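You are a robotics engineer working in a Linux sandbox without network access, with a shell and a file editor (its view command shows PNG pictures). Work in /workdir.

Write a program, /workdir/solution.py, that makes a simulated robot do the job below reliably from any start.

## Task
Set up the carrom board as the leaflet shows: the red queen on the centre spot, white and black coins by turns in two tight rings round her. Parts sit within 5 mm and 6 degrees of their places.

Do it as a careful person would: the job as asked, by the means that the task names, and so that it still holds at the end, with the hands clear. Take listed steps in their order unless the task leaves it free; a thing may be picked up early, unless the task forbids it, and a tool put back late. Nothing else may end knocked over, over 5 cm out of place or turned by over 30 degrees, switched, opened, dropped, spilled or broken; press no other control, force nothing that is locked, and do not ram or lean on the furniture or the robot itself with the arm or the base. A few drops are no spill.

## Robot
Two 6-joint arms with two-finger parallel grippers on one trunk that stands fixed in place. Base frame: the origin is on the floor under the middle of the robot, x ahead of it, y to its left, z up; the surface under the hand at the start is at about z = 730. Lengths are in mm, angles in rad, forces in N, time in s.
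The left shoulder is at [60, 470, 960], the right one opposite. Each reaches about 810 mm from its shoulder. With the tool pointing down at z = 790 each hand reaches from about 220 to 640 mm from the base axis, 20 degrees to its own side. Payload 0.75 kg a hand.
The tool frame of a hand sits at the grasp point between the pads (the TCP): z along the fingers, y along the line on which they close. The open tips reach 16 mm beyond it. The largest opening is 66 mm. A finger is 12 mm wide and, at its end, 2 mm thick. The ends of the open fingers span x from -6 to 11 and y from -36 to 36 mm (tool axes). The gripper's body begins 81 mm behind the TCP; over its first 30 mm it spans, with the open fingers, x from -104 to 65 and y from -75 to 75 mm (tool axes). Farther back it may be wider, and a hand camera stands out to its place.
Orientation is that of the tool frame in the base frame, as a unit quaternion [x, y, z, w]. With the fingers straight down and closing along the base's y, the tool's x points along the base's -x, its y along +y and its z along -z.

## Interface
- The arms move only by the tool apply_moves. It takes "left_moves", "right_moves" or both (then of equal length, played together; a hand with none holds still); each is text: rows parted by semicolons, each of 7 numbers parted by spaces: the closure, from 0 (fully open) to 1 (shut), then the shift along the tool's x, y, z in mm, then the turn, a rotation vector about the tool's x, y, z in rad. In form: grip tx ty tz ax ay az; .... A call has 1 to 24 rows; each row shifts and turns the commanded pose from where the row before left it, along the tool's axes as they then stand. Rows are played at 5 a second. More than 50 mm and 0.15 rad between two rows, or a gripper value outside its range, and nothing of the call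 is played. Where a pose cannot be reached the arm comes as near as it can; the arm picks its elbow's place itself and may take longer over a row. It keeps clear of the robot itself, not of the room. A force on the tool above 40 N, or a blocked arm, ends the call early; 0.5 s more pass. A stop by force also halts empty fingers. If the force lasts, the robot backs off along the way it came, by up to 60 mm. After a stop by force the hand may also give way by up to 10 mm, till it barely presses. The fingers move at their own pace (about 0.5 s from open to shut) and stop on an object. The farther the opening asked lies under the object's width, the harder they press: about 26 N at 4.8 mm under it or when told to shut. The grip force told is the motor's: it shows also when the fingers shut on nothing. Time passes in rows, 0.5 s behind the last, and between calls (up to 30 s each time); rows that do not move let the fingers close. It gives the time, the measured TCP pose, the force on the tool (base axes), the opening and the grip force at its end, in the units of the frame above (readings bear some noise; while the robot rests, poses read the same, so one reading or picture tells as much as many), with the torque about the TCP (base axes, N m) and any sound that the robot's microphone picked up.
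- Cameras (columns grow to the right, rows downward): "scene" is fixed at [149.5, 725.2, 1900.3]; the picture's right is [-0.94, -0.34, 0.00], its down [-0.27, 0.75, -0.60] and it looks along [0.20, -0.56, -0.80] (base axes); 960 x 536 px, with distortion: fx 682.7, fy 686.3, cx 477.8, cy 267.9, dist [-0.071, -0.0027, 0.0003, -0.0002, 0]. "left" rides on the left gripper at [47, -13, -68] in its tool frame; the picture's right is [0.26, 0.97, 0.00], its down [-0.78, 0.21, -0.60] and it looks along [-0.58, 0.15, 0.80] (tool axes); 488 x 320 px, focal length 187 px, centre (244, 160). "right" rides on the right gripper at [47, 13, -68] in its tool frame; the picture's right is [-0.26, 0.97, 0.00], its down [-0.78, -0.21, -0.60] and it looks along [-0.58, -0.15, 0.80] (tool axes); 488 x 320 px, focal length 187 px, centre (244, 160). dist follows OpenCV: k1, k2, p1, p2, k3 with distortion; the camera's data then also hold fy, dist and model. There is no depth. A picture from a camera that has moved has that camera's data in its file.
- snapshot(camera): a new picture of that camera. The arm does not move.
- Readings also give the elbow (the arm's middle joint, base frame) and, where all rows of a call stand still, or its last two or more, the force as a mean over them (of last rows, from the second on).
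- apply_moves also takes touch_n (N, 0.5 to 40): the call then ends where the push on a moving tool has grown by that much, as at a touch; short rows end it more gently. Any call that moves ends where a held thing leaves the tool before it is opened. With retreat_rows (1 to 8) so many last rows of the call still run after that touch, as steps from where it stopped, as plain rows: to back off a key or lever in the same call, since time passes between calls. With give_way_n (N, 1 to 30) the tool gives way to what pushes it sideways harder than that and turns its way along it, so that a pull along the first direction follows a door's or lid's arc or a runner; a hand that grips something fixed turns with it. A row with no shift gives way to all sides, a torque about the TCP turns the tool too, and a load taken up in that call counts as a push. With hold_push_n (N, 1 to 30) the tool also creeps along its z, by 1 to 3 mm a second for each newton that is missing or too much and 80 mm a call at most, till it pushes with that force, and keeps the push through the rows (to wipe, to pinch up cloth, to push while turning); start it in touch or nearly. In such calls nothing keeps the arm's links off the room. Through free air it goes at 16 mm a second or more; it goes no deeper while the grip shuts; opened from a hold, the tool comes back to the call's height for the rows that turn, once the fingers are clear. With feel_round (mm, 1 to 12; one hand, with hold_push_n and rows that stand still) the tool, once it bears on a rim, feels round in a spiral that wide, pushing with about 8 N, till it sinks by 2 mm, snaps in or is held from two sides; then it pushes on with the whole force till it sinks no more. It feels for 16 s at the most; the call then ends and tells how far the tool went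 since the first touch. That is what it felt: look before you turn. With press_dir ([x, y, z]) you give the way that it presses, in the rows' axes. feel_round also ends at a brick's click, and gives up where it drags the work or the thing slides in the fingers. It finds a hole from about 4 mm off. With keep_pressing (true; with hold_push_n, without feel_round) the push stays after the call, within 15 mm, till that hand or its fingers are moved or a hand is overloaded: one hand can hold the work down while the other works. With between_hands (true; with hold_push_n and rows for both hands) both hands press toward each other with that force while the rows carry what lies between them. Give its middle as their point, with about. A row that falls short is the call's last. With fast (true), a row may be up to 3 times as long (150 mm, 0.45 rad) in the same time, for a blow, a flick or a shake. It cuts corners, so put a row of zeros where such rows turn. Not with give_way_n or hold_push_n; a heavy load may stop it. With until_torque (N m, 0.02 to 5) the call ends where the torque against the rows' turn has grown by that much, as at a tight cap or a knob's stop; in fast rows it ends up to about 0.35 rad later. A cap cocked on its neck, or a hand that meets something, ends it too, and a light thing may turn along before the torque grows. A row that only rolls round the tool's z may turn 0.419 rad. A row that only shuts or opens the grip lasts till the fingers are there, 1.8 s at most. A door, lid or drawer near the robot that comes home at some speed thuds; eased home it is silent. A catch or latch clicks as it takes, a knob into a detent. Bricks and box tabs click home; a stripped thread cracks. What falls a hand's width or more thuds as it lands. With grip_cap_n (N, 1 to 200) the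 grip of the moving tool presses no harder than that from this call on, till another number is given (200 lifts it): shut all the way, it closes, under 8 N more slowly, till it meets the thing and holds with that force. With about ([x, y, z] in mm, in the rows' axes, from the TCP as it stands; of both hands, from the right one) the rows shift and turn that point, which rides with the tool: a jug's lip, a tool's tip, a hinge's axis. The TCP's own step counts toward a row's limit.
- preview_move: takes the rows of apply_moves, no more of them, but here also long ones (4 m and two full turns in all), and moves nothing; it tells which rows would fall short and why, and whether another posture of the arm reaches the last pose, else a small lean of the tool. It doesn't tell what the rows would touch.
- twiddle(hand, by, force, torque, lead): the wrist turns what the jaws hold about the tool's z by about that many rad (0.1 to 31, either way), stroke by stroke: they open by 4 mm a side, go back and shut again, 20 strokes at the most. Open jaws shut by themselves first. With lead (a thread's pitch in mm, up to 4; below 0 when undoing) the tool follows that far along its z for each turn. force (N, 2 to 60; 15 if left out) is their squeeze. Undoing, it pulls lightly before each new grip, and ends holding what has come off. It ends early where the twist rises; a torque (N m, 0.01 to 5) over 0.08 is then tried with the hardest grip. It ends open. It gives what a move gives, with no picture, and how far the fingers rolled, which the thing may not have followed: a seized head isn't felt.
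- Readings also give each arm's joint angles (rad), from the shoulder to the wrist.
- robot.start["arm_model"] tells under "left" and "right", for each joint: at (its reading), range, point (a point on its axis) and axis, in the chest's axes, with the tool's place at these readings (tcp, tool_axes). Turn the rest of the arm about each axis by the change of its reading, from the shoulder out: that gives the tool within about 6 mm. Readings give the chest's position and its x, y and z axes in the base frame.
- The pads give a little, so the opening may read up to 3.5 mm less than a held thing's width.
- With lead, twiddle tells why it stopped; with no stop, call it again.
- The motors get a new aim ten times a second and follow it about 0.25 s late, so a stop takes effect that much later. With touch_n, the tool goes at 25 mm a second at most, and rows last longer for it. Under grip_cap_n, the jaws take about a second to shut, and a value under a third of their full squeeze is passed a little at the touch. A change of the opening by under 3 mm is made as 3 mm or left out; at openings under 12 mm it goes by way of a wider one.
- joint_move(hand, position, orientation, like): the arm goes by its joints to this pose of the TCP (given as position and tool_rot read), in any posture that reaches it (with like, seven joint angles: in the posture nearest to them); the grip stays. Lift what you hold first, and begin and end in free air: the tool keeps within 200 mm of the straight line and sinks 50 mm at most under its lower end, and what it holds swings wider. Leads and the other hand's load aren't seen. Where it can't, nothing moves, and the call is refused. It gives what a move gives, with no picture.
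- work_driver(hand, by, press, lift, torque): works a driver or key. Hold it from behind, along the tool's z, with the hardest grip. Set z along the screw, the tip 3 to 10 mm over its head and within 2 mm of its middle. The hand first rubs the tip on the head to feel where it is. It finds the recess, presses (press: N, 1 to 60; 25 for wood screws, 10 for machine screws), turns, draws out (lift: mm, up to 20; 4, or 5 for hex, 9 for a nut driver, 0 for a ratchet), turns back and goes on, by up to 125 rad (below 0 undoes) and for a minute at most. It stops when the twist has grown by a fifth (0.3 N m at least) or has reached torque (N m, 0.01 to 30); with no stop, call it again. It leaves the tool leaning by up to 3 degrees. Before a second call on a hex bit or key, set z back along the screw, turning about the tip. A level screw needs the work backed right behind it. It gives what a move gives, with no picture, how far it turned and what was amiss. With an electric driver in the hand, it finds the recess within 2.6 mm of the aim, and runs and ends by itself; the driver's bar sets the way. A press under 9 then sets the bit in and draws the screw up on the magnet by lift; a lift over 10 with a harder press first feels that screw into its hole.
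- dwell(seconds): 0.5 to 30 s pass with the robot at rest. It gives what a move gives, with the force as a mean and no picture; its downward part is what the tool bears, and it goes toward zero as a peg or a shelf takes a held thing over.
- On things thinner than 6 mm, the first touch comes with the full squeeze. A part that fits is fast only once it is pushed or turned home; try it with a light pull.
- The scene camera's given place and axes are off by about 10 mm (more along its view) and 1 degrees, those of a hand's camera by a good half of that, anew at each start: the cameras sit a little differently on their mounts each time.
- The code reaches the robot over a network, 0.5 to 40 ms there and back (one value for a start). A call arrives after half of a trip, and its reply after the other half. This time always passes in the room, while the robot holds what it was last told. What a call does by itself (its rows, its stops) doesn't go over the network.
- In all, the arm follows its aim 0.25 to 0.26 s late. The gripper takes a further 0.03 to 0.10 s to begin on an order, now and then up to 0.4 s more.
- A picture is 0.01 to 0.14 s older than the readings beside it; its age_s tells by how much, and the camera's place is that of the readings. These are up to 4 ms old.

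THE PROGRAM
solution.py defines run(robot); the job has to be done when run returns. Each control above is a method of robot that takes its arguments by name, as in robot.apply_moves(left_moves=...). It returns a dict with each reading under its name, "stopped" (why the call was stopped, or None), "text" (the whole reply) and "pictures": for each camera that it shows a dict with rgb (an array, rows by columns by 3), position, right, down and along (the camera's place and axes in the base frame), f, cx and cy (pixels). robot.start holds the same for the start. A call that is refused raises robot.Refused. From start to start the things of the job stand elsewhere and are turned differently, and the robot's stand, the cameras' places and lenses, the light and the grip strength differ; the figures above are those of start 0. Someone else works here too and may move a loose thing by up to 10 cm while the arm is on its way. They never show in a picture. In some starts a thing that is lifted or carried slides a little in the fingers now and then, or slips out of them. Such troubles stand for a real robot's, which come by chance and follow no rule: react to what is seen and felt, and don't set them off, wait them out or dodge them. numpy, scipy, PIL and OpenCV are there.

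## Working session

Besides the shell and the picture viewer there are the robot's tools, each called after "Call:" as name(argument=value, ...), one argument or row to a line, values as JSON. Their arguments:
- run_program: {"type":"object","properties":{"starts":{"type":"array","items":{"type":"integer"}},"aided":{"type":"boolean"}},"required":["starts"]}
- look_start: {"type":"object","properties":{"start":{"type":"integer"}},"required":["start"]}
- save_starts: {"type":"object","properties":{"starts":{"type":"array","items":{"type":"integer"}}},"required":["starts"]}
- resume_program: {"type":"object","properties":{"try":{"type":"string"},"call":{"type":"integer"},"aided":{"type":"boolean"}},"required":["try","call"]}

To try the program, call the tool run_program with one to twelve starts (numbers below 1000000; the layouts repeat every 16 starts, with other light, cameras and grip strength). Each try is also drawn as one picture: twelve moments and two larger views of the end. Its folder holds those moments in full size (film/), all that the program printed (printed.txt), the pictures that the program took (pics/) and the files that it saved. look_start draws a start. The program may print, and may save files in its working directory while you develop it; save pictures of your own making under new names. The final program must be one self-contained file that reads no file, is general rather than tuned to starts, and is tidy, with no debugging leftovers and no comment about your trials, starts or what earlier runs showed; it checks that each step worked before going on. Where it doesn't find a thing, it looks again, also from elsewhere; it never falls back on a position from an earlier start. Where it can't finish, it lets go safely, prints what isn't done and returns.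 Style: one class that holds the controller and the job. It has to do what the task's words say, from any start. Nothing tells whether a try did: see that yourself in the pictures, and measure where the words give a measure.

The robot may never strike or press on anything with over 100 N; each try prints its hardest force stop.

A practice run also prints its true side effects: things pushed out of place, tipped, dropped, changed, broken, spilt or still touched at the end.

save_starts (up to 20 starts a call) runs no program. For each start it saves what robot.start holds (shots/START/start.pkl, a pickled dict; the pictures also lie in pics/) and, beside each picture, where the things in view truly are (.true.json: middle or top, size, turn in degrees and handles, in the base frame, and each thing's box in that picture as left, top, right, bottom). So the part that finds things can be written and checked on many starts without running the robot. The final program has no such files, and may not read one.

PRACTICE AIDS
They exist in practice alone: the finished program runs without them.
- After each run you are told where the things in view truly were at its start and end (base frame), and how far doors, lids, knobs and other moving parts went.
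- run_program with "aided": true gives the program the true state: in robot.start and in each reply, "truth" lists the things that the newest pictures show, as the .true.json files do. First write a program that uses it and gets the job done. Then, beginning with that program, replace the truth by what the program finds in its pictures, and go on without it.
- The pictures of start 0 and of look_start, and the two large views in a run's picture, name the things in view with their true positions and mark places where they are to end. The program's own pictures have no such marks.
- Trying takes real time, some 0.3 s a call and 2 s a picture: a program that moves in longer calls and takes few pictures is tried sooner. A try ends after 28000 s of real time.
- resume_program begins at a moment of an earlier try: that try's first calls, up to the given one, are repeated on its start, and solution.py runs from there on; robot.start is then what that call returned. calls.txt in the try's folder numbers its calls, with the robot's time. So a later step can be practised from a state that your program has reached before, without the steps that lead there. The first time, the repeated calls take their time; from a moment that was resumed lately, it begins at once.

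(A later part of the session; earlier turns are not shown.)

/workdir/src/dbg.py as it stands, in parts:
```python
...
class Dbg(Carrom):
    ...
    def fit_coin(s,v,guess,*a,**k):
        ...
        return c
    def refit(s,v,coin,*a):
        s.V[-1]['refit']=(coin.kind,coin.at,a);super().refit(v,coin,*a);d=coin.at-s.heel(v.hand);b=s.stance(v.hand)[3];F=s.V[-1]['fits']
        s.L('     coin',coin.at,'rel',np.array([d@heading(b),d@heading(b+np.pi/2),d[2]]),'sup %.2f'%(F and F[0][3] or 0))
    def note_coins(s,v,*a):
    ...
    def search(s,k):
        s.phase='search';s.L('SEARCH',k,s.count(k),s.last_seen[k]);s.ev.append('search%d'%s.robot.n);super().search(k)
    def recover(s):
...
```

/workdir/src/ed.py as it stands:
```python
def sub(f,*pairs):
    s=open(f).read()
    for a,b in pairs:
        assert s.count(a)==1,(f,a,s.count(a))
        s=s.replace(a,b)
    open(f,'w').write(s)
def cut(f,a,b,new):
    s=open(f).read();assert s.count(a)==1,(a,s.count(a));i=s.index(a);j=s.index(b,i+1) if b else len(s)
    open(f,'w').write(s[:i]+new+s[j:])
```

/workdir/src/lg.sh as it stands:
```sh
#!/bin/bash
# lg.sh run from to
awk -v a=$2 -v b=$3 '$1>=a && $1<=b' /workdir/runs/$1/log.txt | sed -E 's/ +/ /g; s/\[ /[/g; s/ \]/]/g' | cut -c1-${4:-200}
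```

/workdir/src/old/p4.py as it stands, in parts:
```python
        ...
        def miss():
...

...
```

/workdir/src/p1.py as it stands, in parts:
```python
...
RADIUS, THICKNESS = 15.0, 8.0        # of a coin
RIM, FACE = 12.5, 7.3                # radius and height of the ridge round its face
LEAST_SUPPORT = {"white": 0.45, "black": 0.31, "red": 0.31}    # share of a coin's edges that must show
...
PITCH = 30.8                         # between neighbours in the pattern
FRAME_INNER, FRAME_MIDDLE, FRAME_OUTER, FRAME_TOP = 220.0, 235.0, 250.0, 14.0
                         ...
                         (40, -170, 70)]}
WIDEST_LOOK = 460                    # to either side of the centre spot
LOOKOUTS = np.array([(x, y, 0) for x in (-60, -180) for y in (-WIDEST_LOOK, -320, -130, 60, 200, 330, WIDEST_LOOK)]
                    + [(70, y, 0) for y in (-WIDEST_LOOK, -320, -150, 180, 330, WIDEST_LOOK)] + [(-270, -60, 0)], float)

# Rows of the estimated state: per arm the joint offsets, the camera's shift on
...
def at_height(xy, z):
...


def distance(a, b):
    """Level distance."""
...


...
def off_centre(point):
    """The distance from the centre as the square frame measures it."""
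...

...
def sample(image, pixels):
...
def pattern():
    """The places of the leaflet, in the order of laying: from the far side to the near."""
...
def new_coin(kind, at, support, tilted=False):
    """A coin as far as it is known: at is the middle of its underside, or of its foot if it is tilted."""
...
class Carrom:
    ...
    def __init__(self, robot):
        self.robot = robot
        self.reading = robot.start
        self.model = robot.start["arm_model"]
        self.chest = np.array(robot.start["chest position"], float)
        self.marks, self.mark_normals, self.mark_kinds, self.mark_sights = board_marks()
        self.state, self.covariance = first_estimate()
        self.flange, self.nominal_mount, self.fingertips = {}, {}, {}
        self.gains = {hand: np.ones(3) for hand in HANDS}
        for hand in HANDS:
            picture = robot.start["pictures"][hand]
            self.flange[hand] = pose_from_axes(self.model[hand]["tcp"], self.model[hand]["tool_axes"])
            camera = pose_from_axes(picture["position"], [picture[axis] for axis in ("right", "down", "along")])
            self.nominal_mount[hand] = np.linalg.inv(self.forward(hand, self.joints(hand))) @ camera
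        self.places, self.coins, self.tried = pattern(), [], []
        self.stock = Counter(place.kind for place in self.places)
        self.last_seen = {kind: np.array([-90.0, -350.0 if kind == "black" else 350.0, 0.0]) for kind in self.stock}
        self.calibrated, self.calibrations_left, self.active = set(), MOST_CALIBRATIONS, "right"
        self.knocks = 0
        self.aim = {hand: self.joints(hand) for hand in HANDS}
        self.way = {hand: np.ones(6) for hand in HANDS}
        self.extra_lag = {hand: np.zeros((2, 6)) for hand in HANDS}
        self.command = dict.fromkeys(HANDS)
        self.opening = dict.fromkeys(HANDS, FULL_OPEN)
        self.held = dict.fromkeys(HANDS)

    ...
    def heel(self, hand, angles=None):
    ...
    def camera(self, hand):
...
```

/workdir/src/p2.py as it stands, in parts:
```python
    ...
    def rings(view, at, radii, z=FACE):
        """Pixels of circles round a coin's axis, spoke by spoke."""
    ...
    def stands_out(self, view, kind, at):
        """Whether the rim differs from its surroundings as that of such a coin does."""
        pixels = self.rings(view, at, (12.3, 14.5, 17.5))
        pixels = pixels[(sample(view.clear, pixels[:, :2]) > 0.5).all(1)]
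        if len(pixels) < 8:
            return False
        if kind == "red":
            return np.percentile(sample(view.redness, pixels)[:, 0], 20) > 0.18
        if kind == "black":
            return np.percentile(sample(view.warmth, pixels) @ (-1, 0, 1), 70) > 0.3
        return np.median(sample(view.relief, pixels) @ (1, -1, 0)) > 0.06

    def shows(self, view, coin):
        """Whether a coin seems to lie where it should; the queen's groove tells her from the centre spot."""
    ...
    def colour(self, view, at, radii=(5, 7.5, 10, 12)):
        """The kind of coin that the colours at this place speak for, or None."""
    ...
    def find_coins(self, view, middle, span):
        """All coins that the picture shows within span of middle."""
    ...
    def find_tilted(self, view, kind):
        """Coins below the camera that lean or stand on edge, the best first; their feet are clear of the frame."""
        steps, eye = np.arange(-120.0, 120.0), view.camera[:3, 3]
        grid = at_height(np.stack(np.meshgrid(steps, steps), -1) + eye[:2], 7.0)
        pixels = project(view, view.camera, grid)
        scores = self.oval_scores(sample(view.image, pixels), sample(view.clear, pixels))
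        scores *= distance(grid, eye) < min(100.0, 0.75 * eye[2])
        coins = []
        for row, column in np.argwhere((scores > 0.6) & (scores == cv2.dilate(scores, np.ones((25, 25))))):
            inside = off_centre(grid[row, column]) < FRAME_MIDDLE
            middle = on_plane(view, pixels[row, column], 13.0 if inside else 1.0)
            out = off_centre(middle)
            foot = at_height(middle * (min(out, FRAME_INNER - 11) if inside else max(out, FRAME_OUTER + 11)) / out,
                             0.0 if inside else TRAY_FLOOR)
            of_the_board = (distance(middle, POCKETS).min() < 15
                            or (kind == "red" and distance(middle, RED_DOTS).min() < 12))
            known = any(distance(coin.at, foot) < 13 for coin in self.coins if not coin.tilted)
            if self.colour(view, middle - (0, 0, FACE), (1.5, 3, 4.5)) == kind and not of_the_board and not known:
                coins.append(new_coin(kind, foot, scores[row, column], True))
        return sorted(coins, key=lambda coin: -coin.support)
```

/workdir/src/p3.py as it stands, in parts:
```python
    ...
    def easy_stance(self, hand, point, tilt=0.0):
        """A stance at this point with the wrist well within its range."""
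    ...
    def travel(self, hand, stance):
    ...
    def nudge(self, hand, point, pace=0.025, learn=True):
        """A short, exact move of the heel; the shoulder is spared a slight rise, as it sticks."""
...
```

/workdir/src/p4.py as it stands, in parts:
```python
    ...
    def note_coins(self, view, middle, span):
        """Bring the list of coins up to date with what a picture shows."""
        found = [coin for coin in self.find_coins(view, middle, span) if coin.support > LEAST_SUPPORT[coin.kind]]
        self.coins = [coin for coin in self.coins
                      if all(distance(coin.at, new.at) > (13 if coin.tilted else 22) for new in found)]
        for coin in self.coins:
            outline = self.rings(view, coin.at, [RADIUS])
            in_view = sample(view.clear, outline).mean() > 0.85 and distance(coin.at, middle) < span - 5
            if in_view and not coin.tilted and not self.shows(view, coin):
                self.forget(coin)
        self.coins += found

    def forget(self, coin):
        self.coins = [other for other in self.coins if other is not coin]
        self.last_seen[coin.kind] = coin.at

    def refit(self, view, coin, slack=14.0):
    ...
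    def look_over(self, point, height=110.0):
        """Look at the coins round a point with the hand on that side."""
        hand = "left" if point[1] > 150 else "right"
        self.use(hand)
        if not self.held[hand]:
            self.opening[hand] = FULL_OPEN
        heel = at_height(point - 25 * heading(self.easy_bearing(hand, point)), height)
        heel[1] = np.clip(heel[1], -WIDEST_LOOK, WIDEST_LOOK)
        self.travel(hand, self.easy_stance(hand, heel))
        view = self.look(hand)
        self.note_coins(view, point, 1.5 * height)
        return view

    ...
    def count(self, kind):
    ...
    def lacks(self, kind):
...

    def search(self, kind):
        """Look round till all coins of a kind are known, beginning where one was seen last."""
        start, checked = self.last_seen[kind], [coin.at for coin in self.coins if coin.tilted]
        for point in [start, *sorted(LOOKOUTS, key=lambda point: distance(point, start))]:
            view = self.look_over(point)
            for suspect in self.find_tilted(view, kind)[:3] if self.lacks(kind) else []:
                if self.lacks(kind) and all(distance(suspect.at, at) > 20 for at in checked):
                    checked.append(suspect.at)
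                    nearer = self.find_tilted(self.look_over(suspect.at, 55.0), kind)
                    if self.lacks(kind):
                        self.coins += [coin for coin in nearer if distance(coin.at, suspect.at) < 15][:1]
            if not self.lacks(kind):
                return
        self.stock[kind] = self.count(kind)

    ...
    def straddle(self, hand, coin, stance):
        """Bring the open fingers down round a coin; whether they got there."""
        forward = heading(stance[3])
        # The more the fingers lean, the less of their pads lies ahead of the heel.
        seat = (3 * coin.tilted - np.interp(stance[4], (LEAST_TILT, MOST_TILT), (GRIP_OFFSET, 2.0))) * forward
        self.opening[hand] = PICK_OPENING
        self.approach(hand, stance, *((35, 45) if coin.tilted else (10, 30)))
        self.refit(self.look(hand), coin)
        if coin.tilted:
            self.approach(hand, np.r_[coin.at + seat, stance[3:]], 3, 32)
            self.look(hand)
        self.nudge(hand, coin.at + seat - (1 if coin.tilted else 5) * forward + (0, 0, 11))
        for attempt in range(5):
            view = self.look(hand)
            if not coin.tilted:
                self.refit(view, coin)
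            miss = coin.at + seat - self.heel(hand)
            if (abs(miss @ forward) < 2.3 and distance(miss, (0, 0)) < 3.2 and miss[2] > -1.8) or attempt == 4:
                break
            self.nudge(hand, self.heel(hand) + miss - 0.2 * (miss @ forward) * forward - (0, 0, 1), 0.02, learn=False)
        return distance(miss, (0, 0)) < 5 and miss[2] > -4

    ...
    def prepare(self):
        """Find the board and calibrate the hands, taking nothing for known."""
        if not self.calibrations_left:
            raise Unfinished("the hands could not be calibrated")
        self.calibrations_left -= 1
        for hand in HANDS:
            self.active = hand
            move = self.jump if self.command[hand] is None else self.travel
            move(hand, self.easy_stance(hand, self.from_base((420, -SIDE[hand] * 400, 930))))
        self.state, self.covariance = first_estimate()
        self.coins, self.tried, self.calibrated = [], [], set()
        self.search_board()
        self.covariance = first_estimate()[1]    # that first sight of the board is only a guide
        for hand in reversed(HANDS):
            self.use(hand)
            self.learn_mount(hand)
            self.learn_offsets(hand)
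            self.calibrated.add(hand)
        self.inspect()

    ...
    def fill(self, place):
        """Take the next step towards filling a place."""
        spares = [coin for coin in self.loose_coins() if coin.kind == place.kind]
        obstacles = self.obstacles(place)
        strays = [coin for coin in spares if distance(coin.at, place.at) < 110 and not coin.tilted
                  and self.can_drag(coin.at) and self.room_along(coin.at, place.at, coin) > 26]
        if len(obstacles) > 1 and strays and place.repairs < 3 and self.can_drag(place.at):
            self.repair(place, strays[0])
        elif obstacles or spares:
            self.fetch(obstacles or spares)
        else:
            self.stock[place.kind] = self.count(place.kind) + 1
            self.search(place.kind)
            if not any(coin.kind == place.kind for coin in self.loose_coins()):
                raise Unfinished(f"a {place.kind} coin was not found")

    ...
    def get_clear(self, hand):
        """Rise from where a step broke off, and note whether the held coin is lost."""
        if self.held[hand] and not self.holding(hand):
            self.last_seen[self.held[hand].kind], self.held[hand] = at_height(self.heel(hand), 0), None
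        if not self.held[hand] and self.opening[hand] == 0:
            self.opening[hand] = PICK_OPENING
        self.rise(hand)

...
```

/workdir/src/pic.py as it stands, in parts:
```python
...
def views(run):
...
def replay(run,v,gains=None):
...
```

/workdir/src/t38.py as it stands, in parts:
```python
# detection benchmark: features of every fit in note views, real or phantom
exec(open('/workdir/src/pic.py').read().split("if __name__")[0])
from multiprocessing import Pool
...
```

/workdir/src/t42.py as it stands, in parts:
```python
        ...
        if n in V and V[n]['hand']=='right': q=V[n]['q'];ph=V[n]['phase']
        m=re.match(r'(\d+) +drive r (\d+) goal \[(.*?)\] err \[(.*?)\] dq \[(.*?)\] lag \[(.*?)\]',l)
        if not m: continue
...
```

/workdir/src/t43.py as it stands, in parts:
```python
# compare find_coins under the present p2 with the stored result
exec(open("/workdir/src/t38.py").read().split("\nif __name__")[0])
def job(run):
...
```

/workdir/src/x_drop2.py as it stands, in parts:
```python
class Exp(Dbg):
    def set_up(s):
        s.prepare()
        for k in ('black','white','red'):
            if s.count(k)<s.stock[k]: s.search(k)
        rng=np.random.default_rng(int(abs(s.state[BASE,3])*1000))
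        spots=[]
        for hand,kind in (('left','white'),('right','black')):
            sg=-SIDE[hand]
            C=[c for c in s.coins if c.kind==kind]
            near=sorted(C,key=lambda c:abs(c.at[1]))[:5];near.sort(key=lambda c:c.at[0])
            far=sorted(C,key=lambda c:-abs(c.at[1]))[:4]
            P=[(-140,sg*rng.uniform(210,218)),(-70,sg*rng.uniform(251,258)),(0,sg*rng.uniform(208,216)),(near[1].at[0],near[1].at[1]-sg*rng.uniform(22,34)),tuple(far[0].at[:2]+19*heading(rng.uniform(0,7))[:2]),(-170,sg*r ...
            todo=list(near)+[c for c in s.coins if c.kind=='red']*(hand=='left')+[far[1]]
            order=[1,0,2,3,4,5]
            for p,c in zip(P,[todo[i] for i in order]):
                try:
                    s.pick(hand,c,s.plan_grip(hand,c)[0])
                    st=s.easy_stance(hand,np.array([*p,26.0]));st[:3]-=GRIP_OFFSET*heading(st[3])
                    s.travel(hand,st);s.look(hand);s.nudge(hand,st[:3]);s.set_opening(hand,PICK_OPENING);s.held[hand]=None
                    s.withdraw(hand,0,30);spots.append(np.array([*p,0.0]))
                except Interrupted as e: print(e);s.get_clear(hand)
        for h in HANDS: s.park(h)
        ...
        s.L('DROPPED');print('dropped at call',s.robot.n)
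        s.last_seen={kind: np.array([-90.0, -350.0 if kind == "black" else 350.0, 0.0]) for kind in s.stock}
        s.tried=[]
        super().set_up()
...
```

View /workdir/tmp/a.png

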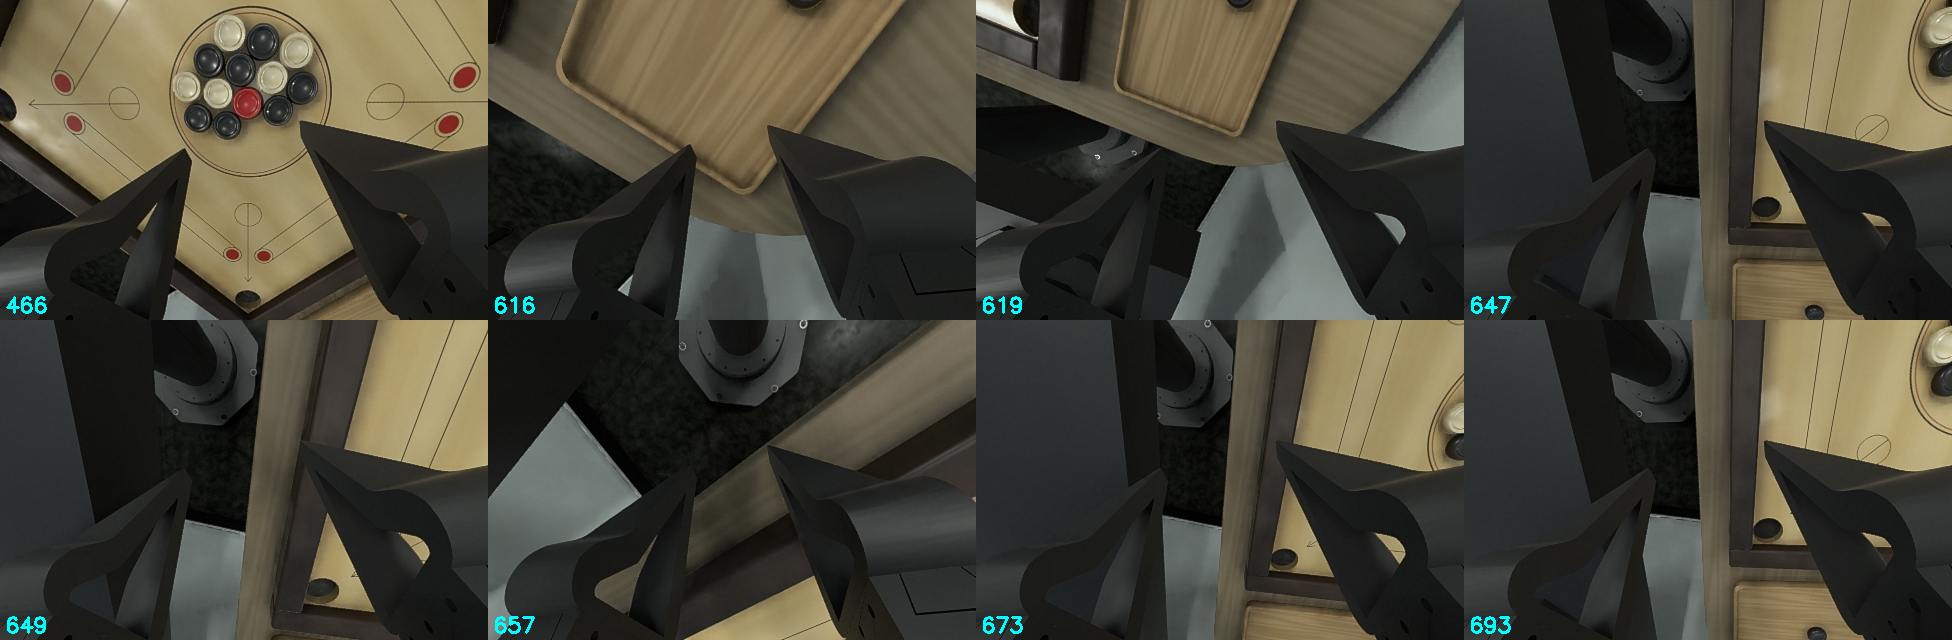

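```bash
cd /workdir/src; ./lg.sh 035_start212 664 666 330 | grep -E "STATE|SEARCH|seen"; ./lg.sh 035_start212 710 712 100 | grep -E "STATE|SEARCH"; echo;  ./lg.sh 035_start213 655 745 150 | grep -v -E "look 1| seen "
```

```text
664 seen w30.9,0.6,0(0.9) w-15.9,-24.9,0(0.9) w61.0,0.6,0(0.9) w-15.6,27.4,0(0.9) r0.1,0.2,0(0.9) w-61.1,0.3,0(0.8) w-30.3,53.6,0(0.8) b47.0,-26.0,0(0.7) b0.7,-53.3,-0(0.7) b15.3,27.3,0(0.7) b-30.3,1.4,-0(0.7) b-45.5,-25.4,-0(0.7) b-46.8,26.6,-0(0.7) b0.4,54.3,-0(0.7) b47.0,27.0,-0(0.5)
664 STATE w0.9 b0.8 b1.0 b0.7 w0.9 w0.6 w0.7 w0.8 r0.2 b1.1 b0.6 b1.5 - w1.8 w0.5 w0.4 b1.5 b0.7 - | loose w
664 SEARCH black 8 [17. -26.3 0.1]
666 seen r0.3,0.3,-0(1.0) w30.9,0.6,-0(1.0) w30.8,-53.9,0(1.0) w-15.8,-24.9,-0(0.9) w-15.6,27.4,-0(0.9) w-30.2,53.7,0(0.9) w60.9,0.7,0(0.9) b46.8,26.8,-0(0.8) b0.5,-53.4,-0(0.8) b15.3,27.3,-0(0.8) w31.5,52.8,-0(0.8) b-46.9,26.2,-0(0.7) b0.4,54.5,-0(0.7) b47.3,-25.8,0(0.7) b17.1,-25.8,0(0.7) b-30.2,1.7,-0(0.7) b-45.6,-25.5,-0(0.7
710 STATE w0.9 b0.8 b1.0 b0.6 w0.9 w0.6 w0.6 w0.8 r0.4 b1.0 b0.4 b1.6 - w1.9 w0.9 w0.6 b1.4 b0.4 w1.
710 SEARCH black 8 [17.1 -25.8 0.]

655 opening r 0.0 28.2 32.6
656 drive r 8 goal [-217.1 -404.4 13.7] err [-0.2 1.1 -1.5] dq [-15 -120 56 0 0 0] lag [-5 -35 1 -28 5 30]
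656 LAY [-0. -53.3 0.]
658 drive r 27 goal [-17.3 -83.2 10.] err [-0.7 -0.6 -0.2] dq [854 555 -1135 -659 304 1517] lag [1 -2 -15 -3 6 8]
660 drive r 3 goal [-13.8 -77.2 0.] err [1.3 1.3 1.] dq [11 23 0 0 -56 0] lag [-2 -2 -4 2 1 0]
661 opening r 44.0 44.4 0.1
662 drive r 3 goal [-24. -95.7 1.5] err [0.2 -0.6 0.3] dq [-31 -9 0 0 108 0] lag [-3 -46 -5 0 11 0]
663 coin [-9.4 -70.1 -0.3] rel [29.7 0.5 -1.9] sup 0.66
664 drive r 1 goal [-24.1 -95.9 0.] err [-0.2 -0.4 0.7] dq [0 3 0 0 -3 0] lag [0 0 -5 0 -4 2]
665 drive r 5 goal [-14.3 -78.2 0.] err [1.3 -2.5 -2.2] dq [28 8 0 0 -96 0] lag [5 -4 -6 0 -2 2]
666 coin [-1.2 -58.7 -0.2] rel [25.1 0.3 1.9] sup 0.57
667 drive r 3 goal [-12.8 -76. -1.4] err [0.3 0.4 -1.2] dq [8 0 0 0 -15 0] lag [1 -13 -6 5 2 -5]
668 coin [-0.3 -53. 0.] rel [25.3 0.2 1.8] sup 0.63
669 drive r 8 goal [-25.4 -96.6 28.2] err [0.9 1.1 0.3] dq [-37 -68 0 0 174 0] lag [-6 -47 -4 4 15 -2]
670 drive r 5 goal [-13.2 -21.2 90.] err [-0.1 -0.3 -0.7] dq [125 4 -225 -99 104 215] lag [1 -3 -15 -1 7 4]
671 STATE w1.0 b0.8 b0.4 b1.4 w1.0 w1.8 w0.3 w0.3 r0.6 b0.9 b1.1 b0.5 - w0.1 w1.0 w1.6 b0.3 b1.3 - | loose w
671 SEARCH black 8 [17.3 -28. -0.]
672 drive r 2 goal [3. -48.5 110.] err [-0.8 0.3 1.6] dq [-53 -38 -2 -7 34 5] lag [-7 -46 -16 8 3 -9]
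673 SEARCH red 0 [0.3 0.5 -0.]
674 drive r 2 goal [-12.9 -20.7 110.] err [-2.3 -0.2 -0.9] dq [54 14 -18 4 0 -1] lag [-3 0 -17 5 5 -8]
675 SEARCH black 8 [16.9 -27.3 0.]
676 drive r 1 goal [2.6 -47.8 110.] err [2. -0.8 0.3] dq [-57 -6 7 7 -2 -15] lag [-2 -49 2 4 -5 -4]
678 drive r 4 goal [0.1 -48.9 55.] err [-1.1 -1.1 0.6] dq [3 65 75 24 -134 -43] lag [1 0 0 9 -10 -8]
679 DRAG black [-45.5 -26.2 -0.] [-98. -113.5 0.]
680 drive r 5 goal [-53.9 -43.8 30.] err [-1.7 -0.3 -2.1] dq [46 -44 175 74 -64 -144] lag [-4 -5 -16 7 10 -1]
681 coin [-45.1 -26.4 -0.1] rel [19.8 -2.1 -29.1] sup 0.47
682 drive r 5 goal [-48.7 -34. 15.9] err [1.5 1.4 0.1] dq [13 31 0 0 -82 0] lag [-4 -4 -5 7 1 -5]
684 drive r 1 goal [-47.7 -31.8 11.9] err [0.4 -1.2 -0.9] dq [2 9 0 0 -10 0] lag [-2 -4 -6 7 -1 -5]
686 drive r 1 goal [-47.5 -31.3 4.9] err [1.6 0. 1.] dq [3 12 0 0 -17 0] lag [-1 -3 -4 9 2 -5]
688 drive r 4 goal [-59.2 -52.1 1.6] err [0.9 1.4 2.3] dq [-27 0 0 0 113 0] lag [-3 -5 -4 -3 11 4]
690 drive r 4 goal [-71.4 -72.4 1.8] err [-1. 0.8 -0.1] dq [-29 0 0 0 111 0] lag [-9 -5 -5 6 8 -7]
692 drive r 4 goal [-85.2 -93.4 2.] err [0.1 0.1 -0.1] dq [-31 0 0 0 108 0] lag [-4 -6 -5 2 10 -5]
694 drive r 4 goal [-97.5 -114.8 2.2] err [0.2 -0.8 -1.2] dq [-34 5 0 0 102 0] lag [-3 -3 -5 0 12 4]
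696 drive r 5 goal [-99. -117.6 5.4] err [-1.6 -1.7 -1.6] dq [-4 -9 0 0 22 0] lag [-2 -45 -8 0 9 0]
698 drive r 2 goal [-99.3 -118. 5.6] err [1.3 -0.1 -1.4] dq [1 -5 0 0 -4 0] lag [2 -48 -7 0 3 0]
700 drive r 1 goal [-99. -117.9 4.6] err [-1.3 0.5 0.1] dq [1 0 0 0 5 0] lag [-1 -14 -8 2 9 -5]
702 drive r 1 goal [-99.3 -117.8 4.9] err [1.6 1. 1.2] dq [-1 0 0 0 -3 0] lag [-6 -11 -7 6 -3 -5]
704 drive r 2 goal [-99. -117.7 5.6] err [1.6 0.3 0.8] dq [-1 2 0 0 6 0] lag [-3 -3 -5 0 12 0]
706 drive r 2 goal [-99. -117.8 5.6] err [-0.4 -0. -0.3] dq [1 1 0 0 6 0] lag [-1 -4 -5 2 14 -1]
708 drive r 1 goal [-99.3 -117.9 5.3] err [-0.2 -0.4 -0.1] dq [0 0 0 0 0 0] lag [-3 -9 -7 3 2 0]
709 drive r 8 goal [-99.4 -118.3 35.2] err [-1. 0.4 -0.9] dq [-3 -60 0 0 56 0] lag [-5 -43 -8 1 7 -4]
710 drive r 9 goal [-106. -137.3 90.] err [-2.7 -0.5 -0.9] dq [-31 -370 451 106 -452 -365] lag [-9 -40 1 10 8 -17]
712 drive r 10 goal [-13.2 -21.2 90.] err [-0.1 0.7 0.1] dq [136 392 -696 -182 208 520] lag [-3 -2 -15 5 5 -6]
713 STATE w1.0 b0.9 b0.4 b1.4 w0.9 w1.9 w0.4 w0.2 r0.6 b0.9 b1.2 b0.2 - w0.8 w0.6 w1.8 b5.4 b1.2 - | loose bw
713 DRAG black [-46. -32.1 0.] [-46.2 -26.7 0.]
714 drive r 7 goal [-54.5 -49.7 30.] err [-0.4 -1.7 -1.8] dq [-18 -25 265 98 -162 -196] lag [-1 -5 -16 6 11 -1]
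715 coin [-45.8 -28.8 -0.2] rel [23.9 1. -28.5] sup 0.62
716 drive r 5 goal [-49.5 -36.5 15.8] err [0.8 0.1 -0.2] dq [23 31 0 0 -94 0] lag [0 -5 -6 1 -1 1]
718 drive r 1 goal [-48.4 -34.2 11.8] err [-1.2 -0.5 -0.7] dq [4 9 0 0 -14 0] lag [-1 -3 -8 2 -7 -2]
720 drive r 2 goal [-48.2 -33.8 4.8] err [0. 0.3 1.2] dq [1 13 0 0 -23 0] lag [-2 -2 -8 2 -6 -1]
722 drive r 2 goal [-48.5 -32. 5.2] err [1.5 1. 0.9] dq [4 2 0 0 -6 0] lag [-3 -3 -5 8 1 -6]
724 drive r 2 goal [-48.4 -31.7 5.3] err [0.4 -0.1 0.6] dq [0 1 0 0 7 0] lag [-3 -2 -5 2 11 -4]
726 drive r 1 goal [-48.3 -31.2 5.7] err [0.5 0. 0.3] dq [0 0 0 0 0 0] lag [-3 -9 -6 0 4 -1]
727 drive r 8 goal [-47.8 -31.2 36.] err [-0.6 -2.1 -2.7] dq [-5 -60 0 0 58 0] lag [-3 -50 -9 3 4 1]
728 drive r 4 goal [-13.2 -21.2 90.] err [-0.3 1.6 0.1] dq [-6 23 -260 -94 229 191] lag [-4 -3 -16 -1 2 5]
729 STATE w1.0 b0.9 b0.3 b1.4 w0.9 w1.7 w0.3 w0.4 r0.6 b0.7 b1.2 b0.2 b2.2 w0.6 w0.7 w1.8 b2.7 b1.1 - | loose w
729 PICK left white [-179.6 343.1 -7.] [-86.1 18.9] t 893.0 588
730 drive r 11 goal [-70. -260. 90.] err [-0.5 0.5 3.] dq [-443 -435 766 210 -228 -598] lag [-3 -34 3 -6 -4 5]
731 drive l 10 goal [-180.6 358.6 23.] err [1.6 -0.8 2.5] dq [34 44 296 320 -268 -561] lag [1 -4 5 6 -1 -9]
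732 look 0 heel [-179. 357.8 25.4] [-84.5 20.8] corr [0. 0. 0.]
732 coin [-180.5 341.9 -8.7] rel [15.7 -3. -34.1] sup 0.90
733 drive l 4 goal [-181.2 352.4 2.3] err [2.2 -1.2 1.1] dq [16 86 -40 0 0 0] lag [2 -7 -12 -2 7 -2]
734 look 0 heel [-179.1 351.2 3.4] [-85.4 19.5] corr [0. 0. 0.]
734 coin [-179.9 341. -7.1] rel [10.1 -1.7 -10.5] sup 0.72
735 drive l 3 goal [-180.3 347.4 -8.1] err [2.4 -0.7 1.4] dq [11 43 -23 0 0 0] lag [3 -5 -11 8 5 -7]
736 look 0 heel [-177.9 346.7 -6.7] [-86.3 18.9] corr [0. 0. 0.]
736 coin [-179.5 340.4 -6.1] rel [6.2 -2. 0.6] sup 0.73
737 opening l 0.0 28.5 32.2
738 drive l 8 goal [-178. 349.1 12.] err [-0.3 0.6 -0.6] dq [-9 -69 37 0 0 0] lag [-4 -37 3 3 7 -6]
738 ASIDE left
739 drive l 20 goal [-138.3 103.2 10.] err [-0.6 4.1 -1.9] dq [412 462 -943 -494 339 1092] lag [4 -10 -17 3 10 3]
741 drive l 3 goal [-136.5 96.5 0.] err [0.1 -1. 1.] dq [12 20 0 0 -69 0] lag [3 -8 -7 3 -5 0]
742 opening l 44.0 43.5 0.0
743 drive l 8 goal [-138.8 105.4 36.9] err [0.8 -0.2 -1.8] dq [-13 -73 0 0 114 0] lag [-1 -52 -7 6 8 -2]
744 coin [-135.4 90.4 0.1] rel [14.7 -0.9 -34.5] sup 0.60
744 PICK right white [-135.4 90.4 0.1] [75.8 18.9] t 915.2 604
745 drive l 10 goal [-110. 350. 90.] err [1.6 0.9 -0.7] dq [-465 -486 671 178 -114 -539] lag [-1 -43 3 8 11 -5]
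```

```bash
cd /workdir/src; cat t43.py | head -30; cat > t44.py <<'E'
exec(open('/workdir/src/pic.py').read().split("if __name__")[0])
P=pattern()
for run in sys.argv[1:]:
    V=views(run);miss=Counter();tot=0;out=[]
    for n,v in V.items():
        if 'note' not in v or not v['on'] or distance(v['note'][0],(0,0))>80: continue
        c,view=replay(run,v);c.coins=[new_coin(k,a,1) for k,a in v['coins']]
        F=[k for k in c.find_coins(view,*v['note']) if k.support>LEAST_SUPPORT[k.kind]]
        for coin in c.coins:
            if distance(coin.at,(0,0))>66 or sample(view.clear,c.rings(view,coin.at,[RADIUS])).mean()<=.85: continue
            tot+=1
            if not any(distance(coin.at,f.at)<22 for f in F):
                sh=c.shows(view,coin);miss[coin.kind,bool(sh)]+=1
                f=c.fit_coin(view,coin.at,2.0)
                if not sh: out.append('%d %s %s col=%s so=%d fit=%s'%(n,coin.kind,coin.at[:2].round(),c.colour(view,coin.at),c.stands_out(view,coin.kind,coin.at),f and round(f.support,2)))
        ph=[(n,f.kind,f.at.round(),round(f.support,2)) for f in F if min(distance(f.at,p.at) for p in P)>8 and distance(f.at,(0,0))<70]
        if ph: out.append(str(ph))
    print(run,tot,dict(miss));print('\n'.join('   '+o for o in out[:8]))
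E
python3 t44.py 035_start212 035_start213 035_start219 035_start208
```

```text
# compare find_coins under the present p2 with the stored result
exec(open("/workdir/src/t38.py").read().split("\nif __name__")[0])
def job(run):
    V=views(run);G=gains(run,V);out={}
    for n,v in V.items():
        if 'note' in v and (v['phase']!='inspect' or n%5==0):
            c,view=replay(run,v,G[v['hand']]);out[run,n]=[(k.kind,k.at,k.support) for k in c.find_coins(view,*v['note'])]
        elif 'refit' in v and v['phase']=='pick' and v['refit'][0]=='black':
            c,view=replay(run,v,G[v['hand']]);k=new_coin(v['refit'][0],v['refit'][1],1)
            F=c.find_coins(view,k.at,14)+[c.fit_coin(view,k.at,2.0)]
            out[run,-n]=[(f.kind,f.at,f.support) for f in F if f][:1]
    return out
runs=[r for r in sorted(os.listdir('/workdir/runs')) if r[:3] in('021','022','024','030')]
O={}
for o in Pool(2).imap(job,runs): O.update(o)
if sys.argv[1]=='base': pickle.dump(O,open('/workdir/tmp/base.pkl','wb'))
else:
    B=pickle.load(open('/workdir/tmp/base.pkl','rb'))
    for name,X,Y in(('won',O,B),('lost',B,O)):
        L=[(k,c) for k in X for c in X[k] if not any(d[0]==c[0] and distance(c[1],d[1])<6 for d in Y[k])]
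        for kind in('black','white','red'):
            M=[(k,c) for k,c in L if c[0]==kind];intray=[(k,c) for k,c in M if kind=='black' and -430<c[1][1]<-300 and -230<c[1][0]<30]
            print(name,kind,len(M),'in tray',len(intray),*['%s/%d(%.0f,%.0f)%.2f'%(k[0][9:],k[1],*c[1][:2],c[2]) for k,c in M if not any(c is d for _,d in intray)][:14])
035_start212 184 {('black', False): 2}
   664 black [ 17. -26.] col=black so=0 fit=None
   710 black [ 17. -26.] col=black so=0 fit=None
035_start213 286 {('white', True): 5, ('black', False): 3, ('red', False): 1}
   671 black [ 17. -28.] col=black so=0 fit=None
   673 red [0. 1.] col=red so=1 fit=None
   675 black [ 17. -27.] col=black so=0 fit=None
   713 black [ 18. -26.] col=black so=0 fit=None
035_start219 513 {('black', False): 3}
   466 black [16. 26.] col=black so=0 fit=None
   621 black [16. 26.] col=black so=0 fit=None
   813 black [16. 26.] col=black so=0 fit=None
035_start208 189 {}
```

```bash
cd /workdir/src; python3 pic.py 035_start213 zo 671 673 675 677 713 729
```

```text
(no output)
```

View /workdir/tmp/a.png

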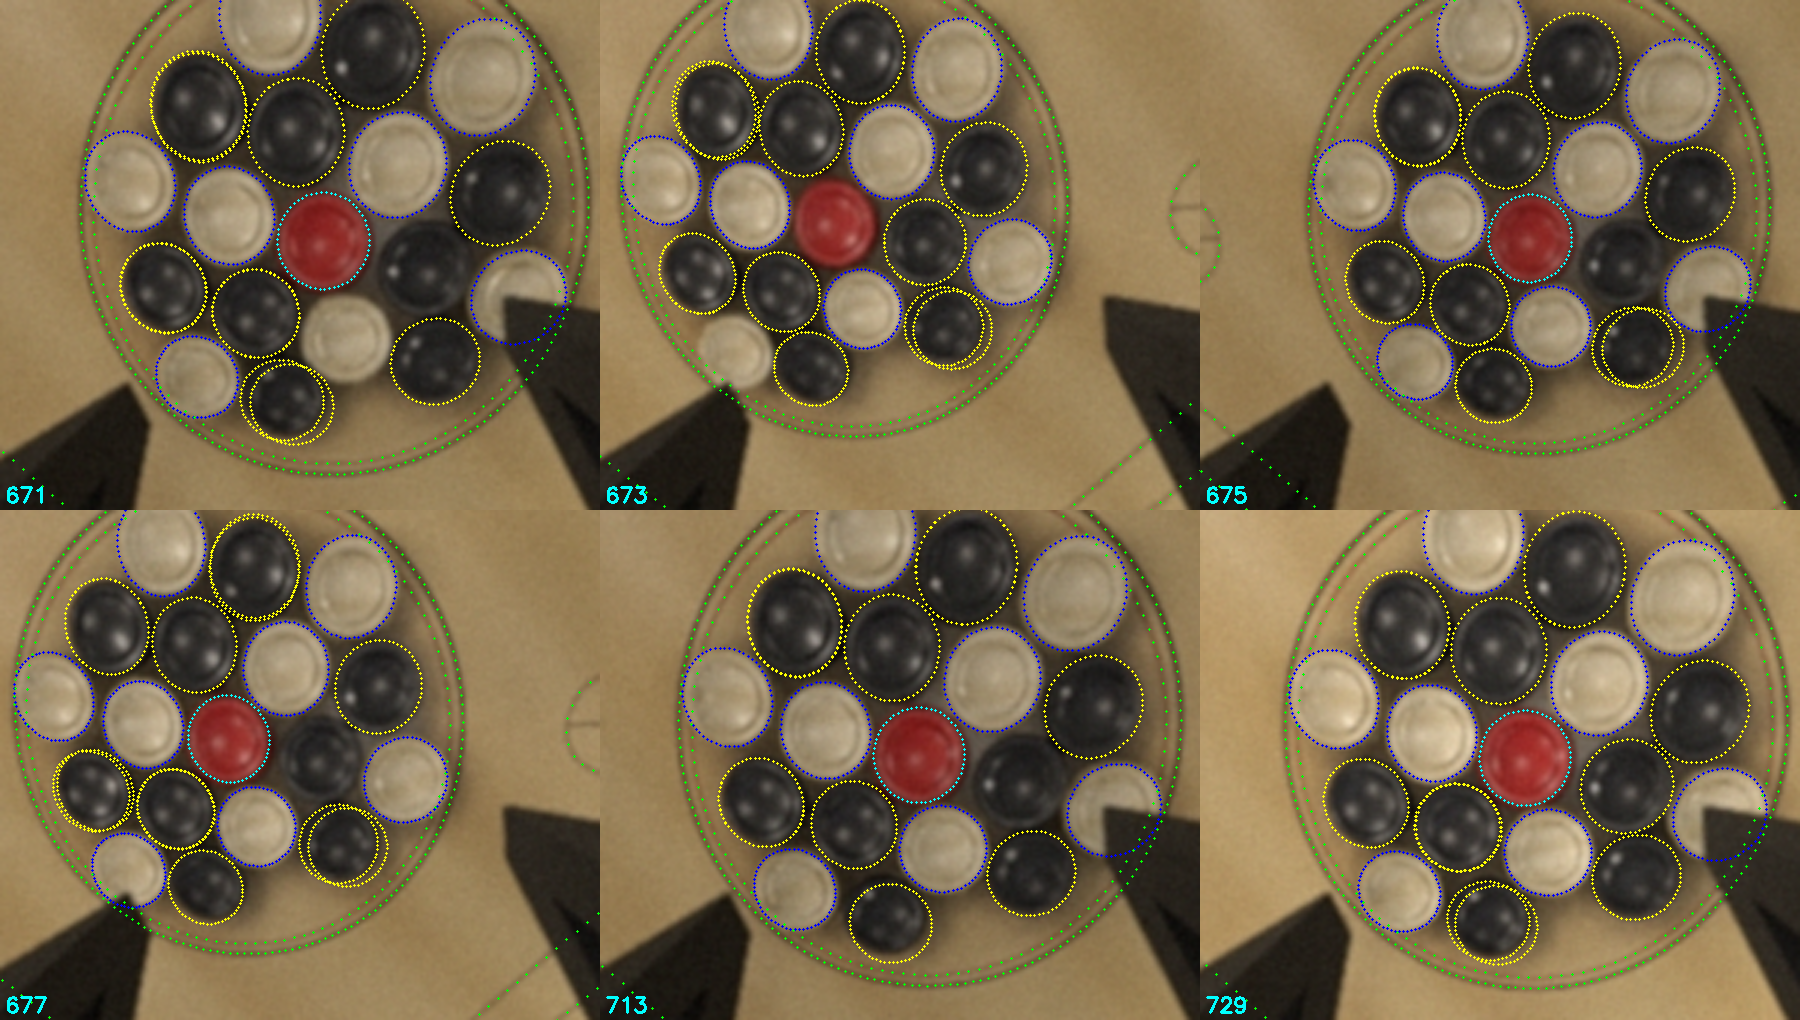

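```bash
cd /workdir/src; python3 - <<'E'
from ed import sub
sub('p2.py',('''        if kind == "black":
            return np.percentile(sample(view.warmth, pixels) @ (-1, 0, 1), 70) > 0.3
''','''        if kind == "black":
            on_bare_board = off_centre(at) < FRAME_INNER - 3 * RADIUS    # where nothing else is dark
            return on_bare_board or np.percentile(sample(view.warmth, pixels) @ (-1, 0, 1), 70) > 0.3
'''))
E
python3 t44.py 035_start212 035_start213 035_start219
cat > t45.py <<'E'
import sys,glob,re,numpy as np
from collections import defaultdict
D=defaultdict(list);bad=[]
for f in sorted(sum([glob.glob(f'/workdir/runs/{p}*/log.txt') for p in sys.argv[1:]],[])):
    L=open(f).read().split('\n');M=[]
    for i,l in enumerate(L):
        if ' seen ' in l and i+1<len(L) and 'STATE' in L[i+1]:
            M+=[(int(l.split()[0]),m[0],float(m[1]),float(m[2]),float(m[3])) for m in re.findall(r'([wbr])(-?[\d.]+),(-?[\d.]+),-?\d+\(([\d.]+)\)',l)]
    for n,k,x,y,s in M:
        if np.hypot(x,y)>68: continue
        S=np.array([(m[2],m[3]) for m in M if m[1]==k and np.hypot(m[2]-x,m[3]-y)<9 and abs(m[0]-n)<130])
        if len(S)<5: continue
        d=np.hypot(*(np.median(S,0)-(x,y)));D[k].append(d)
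        if d>2: bad.append('%s/%d %s(%.0f,%.0f) %.1f s%.1f'%(f[-11:-8],n,k,x,y,d,s))
for k in D: print(k,len(D[k]),np.percentile(D[k],[50,90,99,99.9,100]).round(2))
print(len(bad),'; '.join(bad[:30]))
E
python3 t45.py 033 035 034
```

```text
035_start212 184 {}

035_start213 286 {('white', True): 5, ('red', False): 1}
   673 red [0. 1.] col=red so=1 fit=None
035_start219 513 {}

w 2358 [0.1  0.16 0.6  1.59 1.65]
b 2455 [0.1  0.22 0.89 3.18 3.7 ]
r 323 [0.1  0.29 0.59 1.12 1.33]
6 137/1026 b(-1,-59) 3.7 s0.6; 137/1050 b(-1,-58) 2.7 s0.6; t34/743 b(-47,-26) 2.8 s0.4; t34/763 b(-47,-26) 3.4 s0.5; t34/863 b(-47,-26) 2.9 s0.4; 213/713 b(-46,-32) 3.4 s0.4
```

```bash
cd /workdir/src; cat > t46.py <<'E'
exec(open('/workdir/src/pic.py').read().split("if __name__")[0])
import re
for f in sorted(glob.glob('/workdir/runs/0[23]*/log.txt')):
    run=f.split('/')[-2]
    if run.startswith('032_start137'): continue
    L=[l for l in open(f) if 'PICK' in l and ' up ' in l]
    if not L: continue
    V=views(run);T=open(f).read()
    for l in L[:5]:
        n=int(l.split()[0]);kind=l.split()[3];at=np.array(re.search(r'\[(.*?)\]',l)[1].split(),float)
        nxt=re.search(r'opening . 0.0 ([\d.]+)',T[T.index(l):])
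        for m in range(n,n-12,-1):
            if m not in V: continue
            c,view=replay(run,V[m]);c.coins=[]
            F=[k for k in c.find_tilted(view,kind) if distance(k.at,at)<8]
            if F:
                px=c.rings(view,F[0].at,(19,23),0);w=sample(view.warmth,px)[sample(view.clear,px)>.5]
                print(run,m,kind,at.round(),'sup %.2f'%F[0].support,'wood %.2f %.2f'%((w>.15).mean(),(w>.3).mean()),'grip',nxt and nxt[1]);break
E
timeout 500 python3 t46.py
```

```text
034_start13 167 black [ -54. -270.   -8.] sup 0.94 wood 0.78 0.57 grip 7.2
034_start137 82 white [ 14. 292.  -8.] sup 0.91 wood 1.00 0.94 grip 13.8
035_start219 649 black [-307.  -23.   -8.] sup 0.65 wood 0.23 0.21 grip 0.0
035_start219 662 black [-295.  -19.   -8.] sup 0.63 wood 0.33 0.30 grip 28.6
035_start219 695 black [-303.  -51.   -8.] sup 0.67 wood 0.35 0.33 grip 28.6
```

```bash
cd /workdir/src; python3 - <<'E'
from ed import sub
sub('p2.py',('''            known = any(distance(coin.at, foot) < 13 for coin in self.coins if not coin.tilted)
            if self.colour(view, middle - (0, 0, FACE), (1.5, 3, 4.5)) == kind and not of_the_board and not known:
                coins.append(new_coin(kind, foot, scores[row, column], True))
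''','''            wood = sample(view.warmth, self.rings(view, foot, (19, 23), 0)) > 0.15
            on_table = inside or (middle[0] > -FRAME_OUTER - 20 and wood.mean() > 0.35)
            known = any(distance(coin.at, foot) < 13 for coin in self.coins if not coin.tilted)
            of_the_kind = self.colour(view, middle - (0, 0, FACE), (1.5, 3, 4.5)) == kind
            if of_the_kind and on_table and not of_the_board and not known:
                coins.append(new_coin(kind, foot, scores[row, column], True))
'''))
sub('p1.py',('''        self.last_seen = {kind: np.array([-90.0, -350.0 if kind == "black" else 350.0, 0.0]) for kind in self.stock}
''','''        self.tours = {}
'''),
('''WIDEST_LOOK = 460                    # to either side of the centre spot
LOOKOUTS = np.array([(x, y, 0) for x in (-60, -180) for y in (-WIDEST_LOOK, -320, -130, 60, 200, 330, WIDEST_LOOK)]
                    + [(70, y, 0) for y in (-WIDEST_LOOK, -320, -150, 180, 330, WIDEST_LOOK)] + [(-270, -60, 0)], float)
''','''LOOKOUTS = np.array([(x, y, 0) for x in (-60, -180) for y in (-460, -320, -130, 60, 200, 330, 460)]
                    + [(70, y, 0) for y in (-460, -320, -150, 180, 330, 460)] + [(-270, -60, 0)], float)
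LOOK_LIMITS = (-270, -470, 0), (200, 470, 200)    # keep a looking hand off the robot's stand and the walls
'''))
sub('p4.py',('''        for coin in self.coins:
            outline = self.rings(view, coin.at, [RADIUS])
            in_view = sample(view.clear, outline).mean() > 0.85 and distance(coin.at, middle) < span - 5
            if in_view and not coin.tilted and not self.shows(view, coin):
                self.forget(coin)
        self.coins += found

    def forget(self, coin):
        self.coins = [other for other in self.coins if other is not coin]
        self.last_seen[coin.kind] = coin.at
''','''        unseen, self.coins = self.coins, self.coins + found
        for coin in unseen:
            outline = self.rings(view, coin.at, [RADIUS])
            in_view = sample(view.clear, outline).mean() > 0.85 and distance(coin.at, middle) < span - 5
            if in_view and not coin.tilted and self.is_gone(view, coin):
                self.forget(coin)

    def is_gone(self, view, coin):
        """Whether a coin has left; between others its edges show badly, so there its colour decides."""
        neighbours = sum(0 < distance(coin.at, other.at) < PITCH + 5 for other in self.coins)
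        if neighbours >= 3 and self.count(coin.kind) <= self.stock[coin.kind]:
            return self.colour(view, coin.at) != coin.kind
        return not self.shows(view, coin)

    def forget(self, coin):
        """Strike a coin off the list; a search will begin where the first of its kind went missing."""
        if not coin.tilted and not self.lacks(coin.kind):
            self.plan_search(coin.kind, coin.at)
        self.coins = [other for other in self.coins if other is not coin]
'''),
('''        heel[1] = np.clip(heel[1], -WIDEST_LOOK, WIDEST_LOOK)
        self.travel(hand, self.easy_stance(hand, heel))
''','''        self.travel(hand, self.easy_stance(hand, np.clip(heel, *LOOK_LIMITS)))
'''),
('''    def search(self, kind):
        """Look round till all coins of a kind are known, beginning where one was seen last."""
        start, checked = self.last_seen[kind], [coin.at for coin in self.coins if coin.tilted]
        for point in [start, *sorted(LOOKOUTS, key=lambda point: distance(point, start))]:
            view = self.look_over(point)
''','''    def plan_search(self, kind, start=None):
        """Plan a tour of all lookouts, beginning at start or else beside the board."""
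        if start is None:
            start = np.array([-90.0, -350.0 if kind == "black" else 350.0, 0.0])
        self.tours[kind] = [start, *sorted(LOOKOUTS, key=lambda point: distance(point, start))]

    def search(self, kind):
        """Go on with the tour till all coins of a kind are known; those not found are sought again when due."""
        checked = [coin.at for coin in self.coins if coin.tilted]
        while self.tours[kind]:
            view = self.look_over(self.tours[kind].pop(0))
'''),
('''            if (abs(miss @ forward) < 2.3 and distance(miss, (0, 0)) < 3.2 and miss[2] > -1.8) or attempt == 4:
                break
            self.nudge(hand, self.heel(hand) + miss - 0.2 * (miss @ forward) * forward - (0, 0, 1), 0.02, learn=False)
''','''            down = miss[2] > -1.8
            if (down and abs(miss @ forward) < 2.3 and distance(miss, (0, 0)) < 4.2) or attempt == 4:
                break
            step = at_height(miss - 0.2 * (miss @ forward) * forward, max(miss[2] - 1, 0) if down else miss[2] - 1)
            self.nudge(hand, self.heel(hand) + step, 0.02, learn=False)
'''),
('''        self.coins, self.tried, self.calibrated = [], [], set()
''','''        self.coins, self.tried, self.calibrated = [], [], set()
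        for kind in self.stock:
            self.plan_search(kind)
'''),
('''            self.stock[place.kind] = self.count(place.kind) + 1
''','''            self.stock[place.kind] = self.count(place.kind) + 1
            self.plan_search(place.kind)
'''),
('''            self.last_seen[self.held[hand].kind], self.held[hand] = at_height(self.heel(hand), 0), None
''','''            self.plan_search(self.held[hand].kind, at_height(self.heel(hand), 0))
            self.held[hand] = None
'''))
sub('dbg.py',("s.count(k),s.last_seen[k])","s.count(k),len(s.tours[k]),s.tours[k][:1])"))
sub('x_drop2.py',('''        s.last_seen={kind: np.array([-90.0, -350.0 if kind == "black" else 350.0, 0.0]) for kind in s.stock}
''','''        for k in s.stock: s.plan_search(k)
'''))
E
grep -n "last_seen" p*.py; grep -n "def drag" -A32 p4.py | head -40
```

```text
312:    def drag(self, coin, target):
313-        """Draw a coin over the board with the fingertips resting on its top, where they hide it."""
314-        far = distance(coin.at, self.shoulder("right")) > 640
315-        bearing = (self.straight_bearing if far else self.easy_bearing)("right", coin.at)
316-        forward = heading(bearing)
317-        seat = (0, 0, THICKNESS) - GRIP_OFFSET * forward
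318-        stance = np.r_[coin.at + seat, bearing, self.least_tilt("right", coin.at, bearing) or MOST_TILT]
319-        self.use("right")
320-        self.opening["right"] = DRAG_OPENING
321-        self.approach("right", stance, 14, 22)
322-        self.refit(self.look("right"), coin)
323-        for short, height in ((3, 8), (0.5, 4), (0, -3)):
324-            self.nudge("right", coin.at + seat - short * forward + (0, 0, height), 0.02, learn=False)
325-            self.look("right")
326-        seat = self.heel("right") - coin.at
327-        for _ in range(14):
328-            left = distance(coin.at, target)
329-            if left < 0.8:
330-                break
331-            step = (target - coin.at) * min(0.9, 25 / left)
332-            height = min(seat[2], THICKNESS - 1) - min(0.3 + 0.15 * left, 4.0)
333-            self.nudge("right", at_height(self.heel("right") + step, coin.at[2] + height),
334-                       np.clip(left / 600, 0.005, 0.03), learn=False)
335-            self.look("right")
336-            coin.at = at_height(self.heel("right") - seat, coin.at[2])
337-        self.relax("right")
338-        self.withdraw("right", 0, 30)
339-        if distance(coin.at, (0, 0)) > 90:
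340-            self.look_over(coin.at, 90.0)
341-        self.inspect()
342-
343-    # ---- The job
344-
```

```bash
cd /workdir/src; cat > t47.py <<'E'
exec(open('/workdir/src/pic.py').read().split("if __name__")[0])
A=[]
for run in sorted(os.listdir('/workdir/runs')):
    if run[:3] not in sys.argv[1:]: continue
    V=views(run);R=[]
    for n,v in V.items():
        if 'note' not in v or not v['on'] or distance(v['note'][0],(0,0))>130: continue
        c,view=replay(run,v);Q=[a for k,a in v['coins'] if k=='red' and distance(a,(0,0))<6]
        at=Q[0] if Q else np.zeros(3)
        if sample(view.clear,c.rings(view,at,[RADIUS])).mean()<=.85: continue
        px=c.rings(view,at,(RIM,RIM-2.4));g=sample(view.relief,px)[(sample(view.clear,px)>.5).all(1)]@(1,-1)
        R.append((bool(Q),(g>.05).mean(),np.median(g),view.camera[2,3]))
    R=np.array(R);A.append(R);q=R[:,0]>0
    print(run,'bare max %.2f %.3f'%tuple(R[~q][:,1:3].max(0)),'queen min %.2f %.3f'%tuple(R[q][:,1:3].min(0)),'med %.2f'%np.median(R[q][:,1]))
E
timeout 550 python3 t47.py 035 030
```

```text
030_start101 bare max 0.00 -0.005 queen min 1.00 0.277 med 1.00
030_start136 bare max 0.00 -0.006 queen min 1.00 0.292 med 1.00
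030_start137 bare max 0.00 -0.004 queen min 0.90 0.180 med 1.00
030_start153 bare max 0.12 -0.004 queen min 0.97 0.317 med 1.00
030_start163 bare max 0.00 -0.006 queen min 1.00 0.254 med 1.00
030_start197 bare max 0.20 0.009 queen min 0.92 0.231 med 0.98
030_start57 bare max 0.00 0.003 queen min 0.93 0.182 med 0.97
035_start208 bare max 0.00 -0.008 queen min 0.82 0.162 med 0.97
035_start209 bare max 0.00 -0.002 queen min 0.77 0.135 med 0.97
035_start210 bare max 0.00 -0.006 queen min 0.97 0.194 med 0.98
035_start211 bare max 0.00 -0.000 queen min 1.00 0.339 med 1.00
035_start212 bare max 0.00 -0.001 queen min 0.97 0.249 med 1.00
035_start213 bare max 0.63 0.068 queen min 0.48 0.049 med 0.73
035_start215 bare max 0.00 -0.006 queen min 0.95 0.273 med 1.00
035_start216 bare max 0.00 -0.005 queen min 1.00 0.321 med 1.00
035_start219 bare max 0.00 -0.000 queen min 0.68 0.110 med 0.95
035_start220 bare max 0.00 -0.008 queen min 1.00 0.330 med 1.00
035_start222 bare max 0.00 -0.002 queen min 0.52 0.065 med 1.00
035_start223 bare max 0.00 0.006 queen min 0.48 0.037 med 1.00
```

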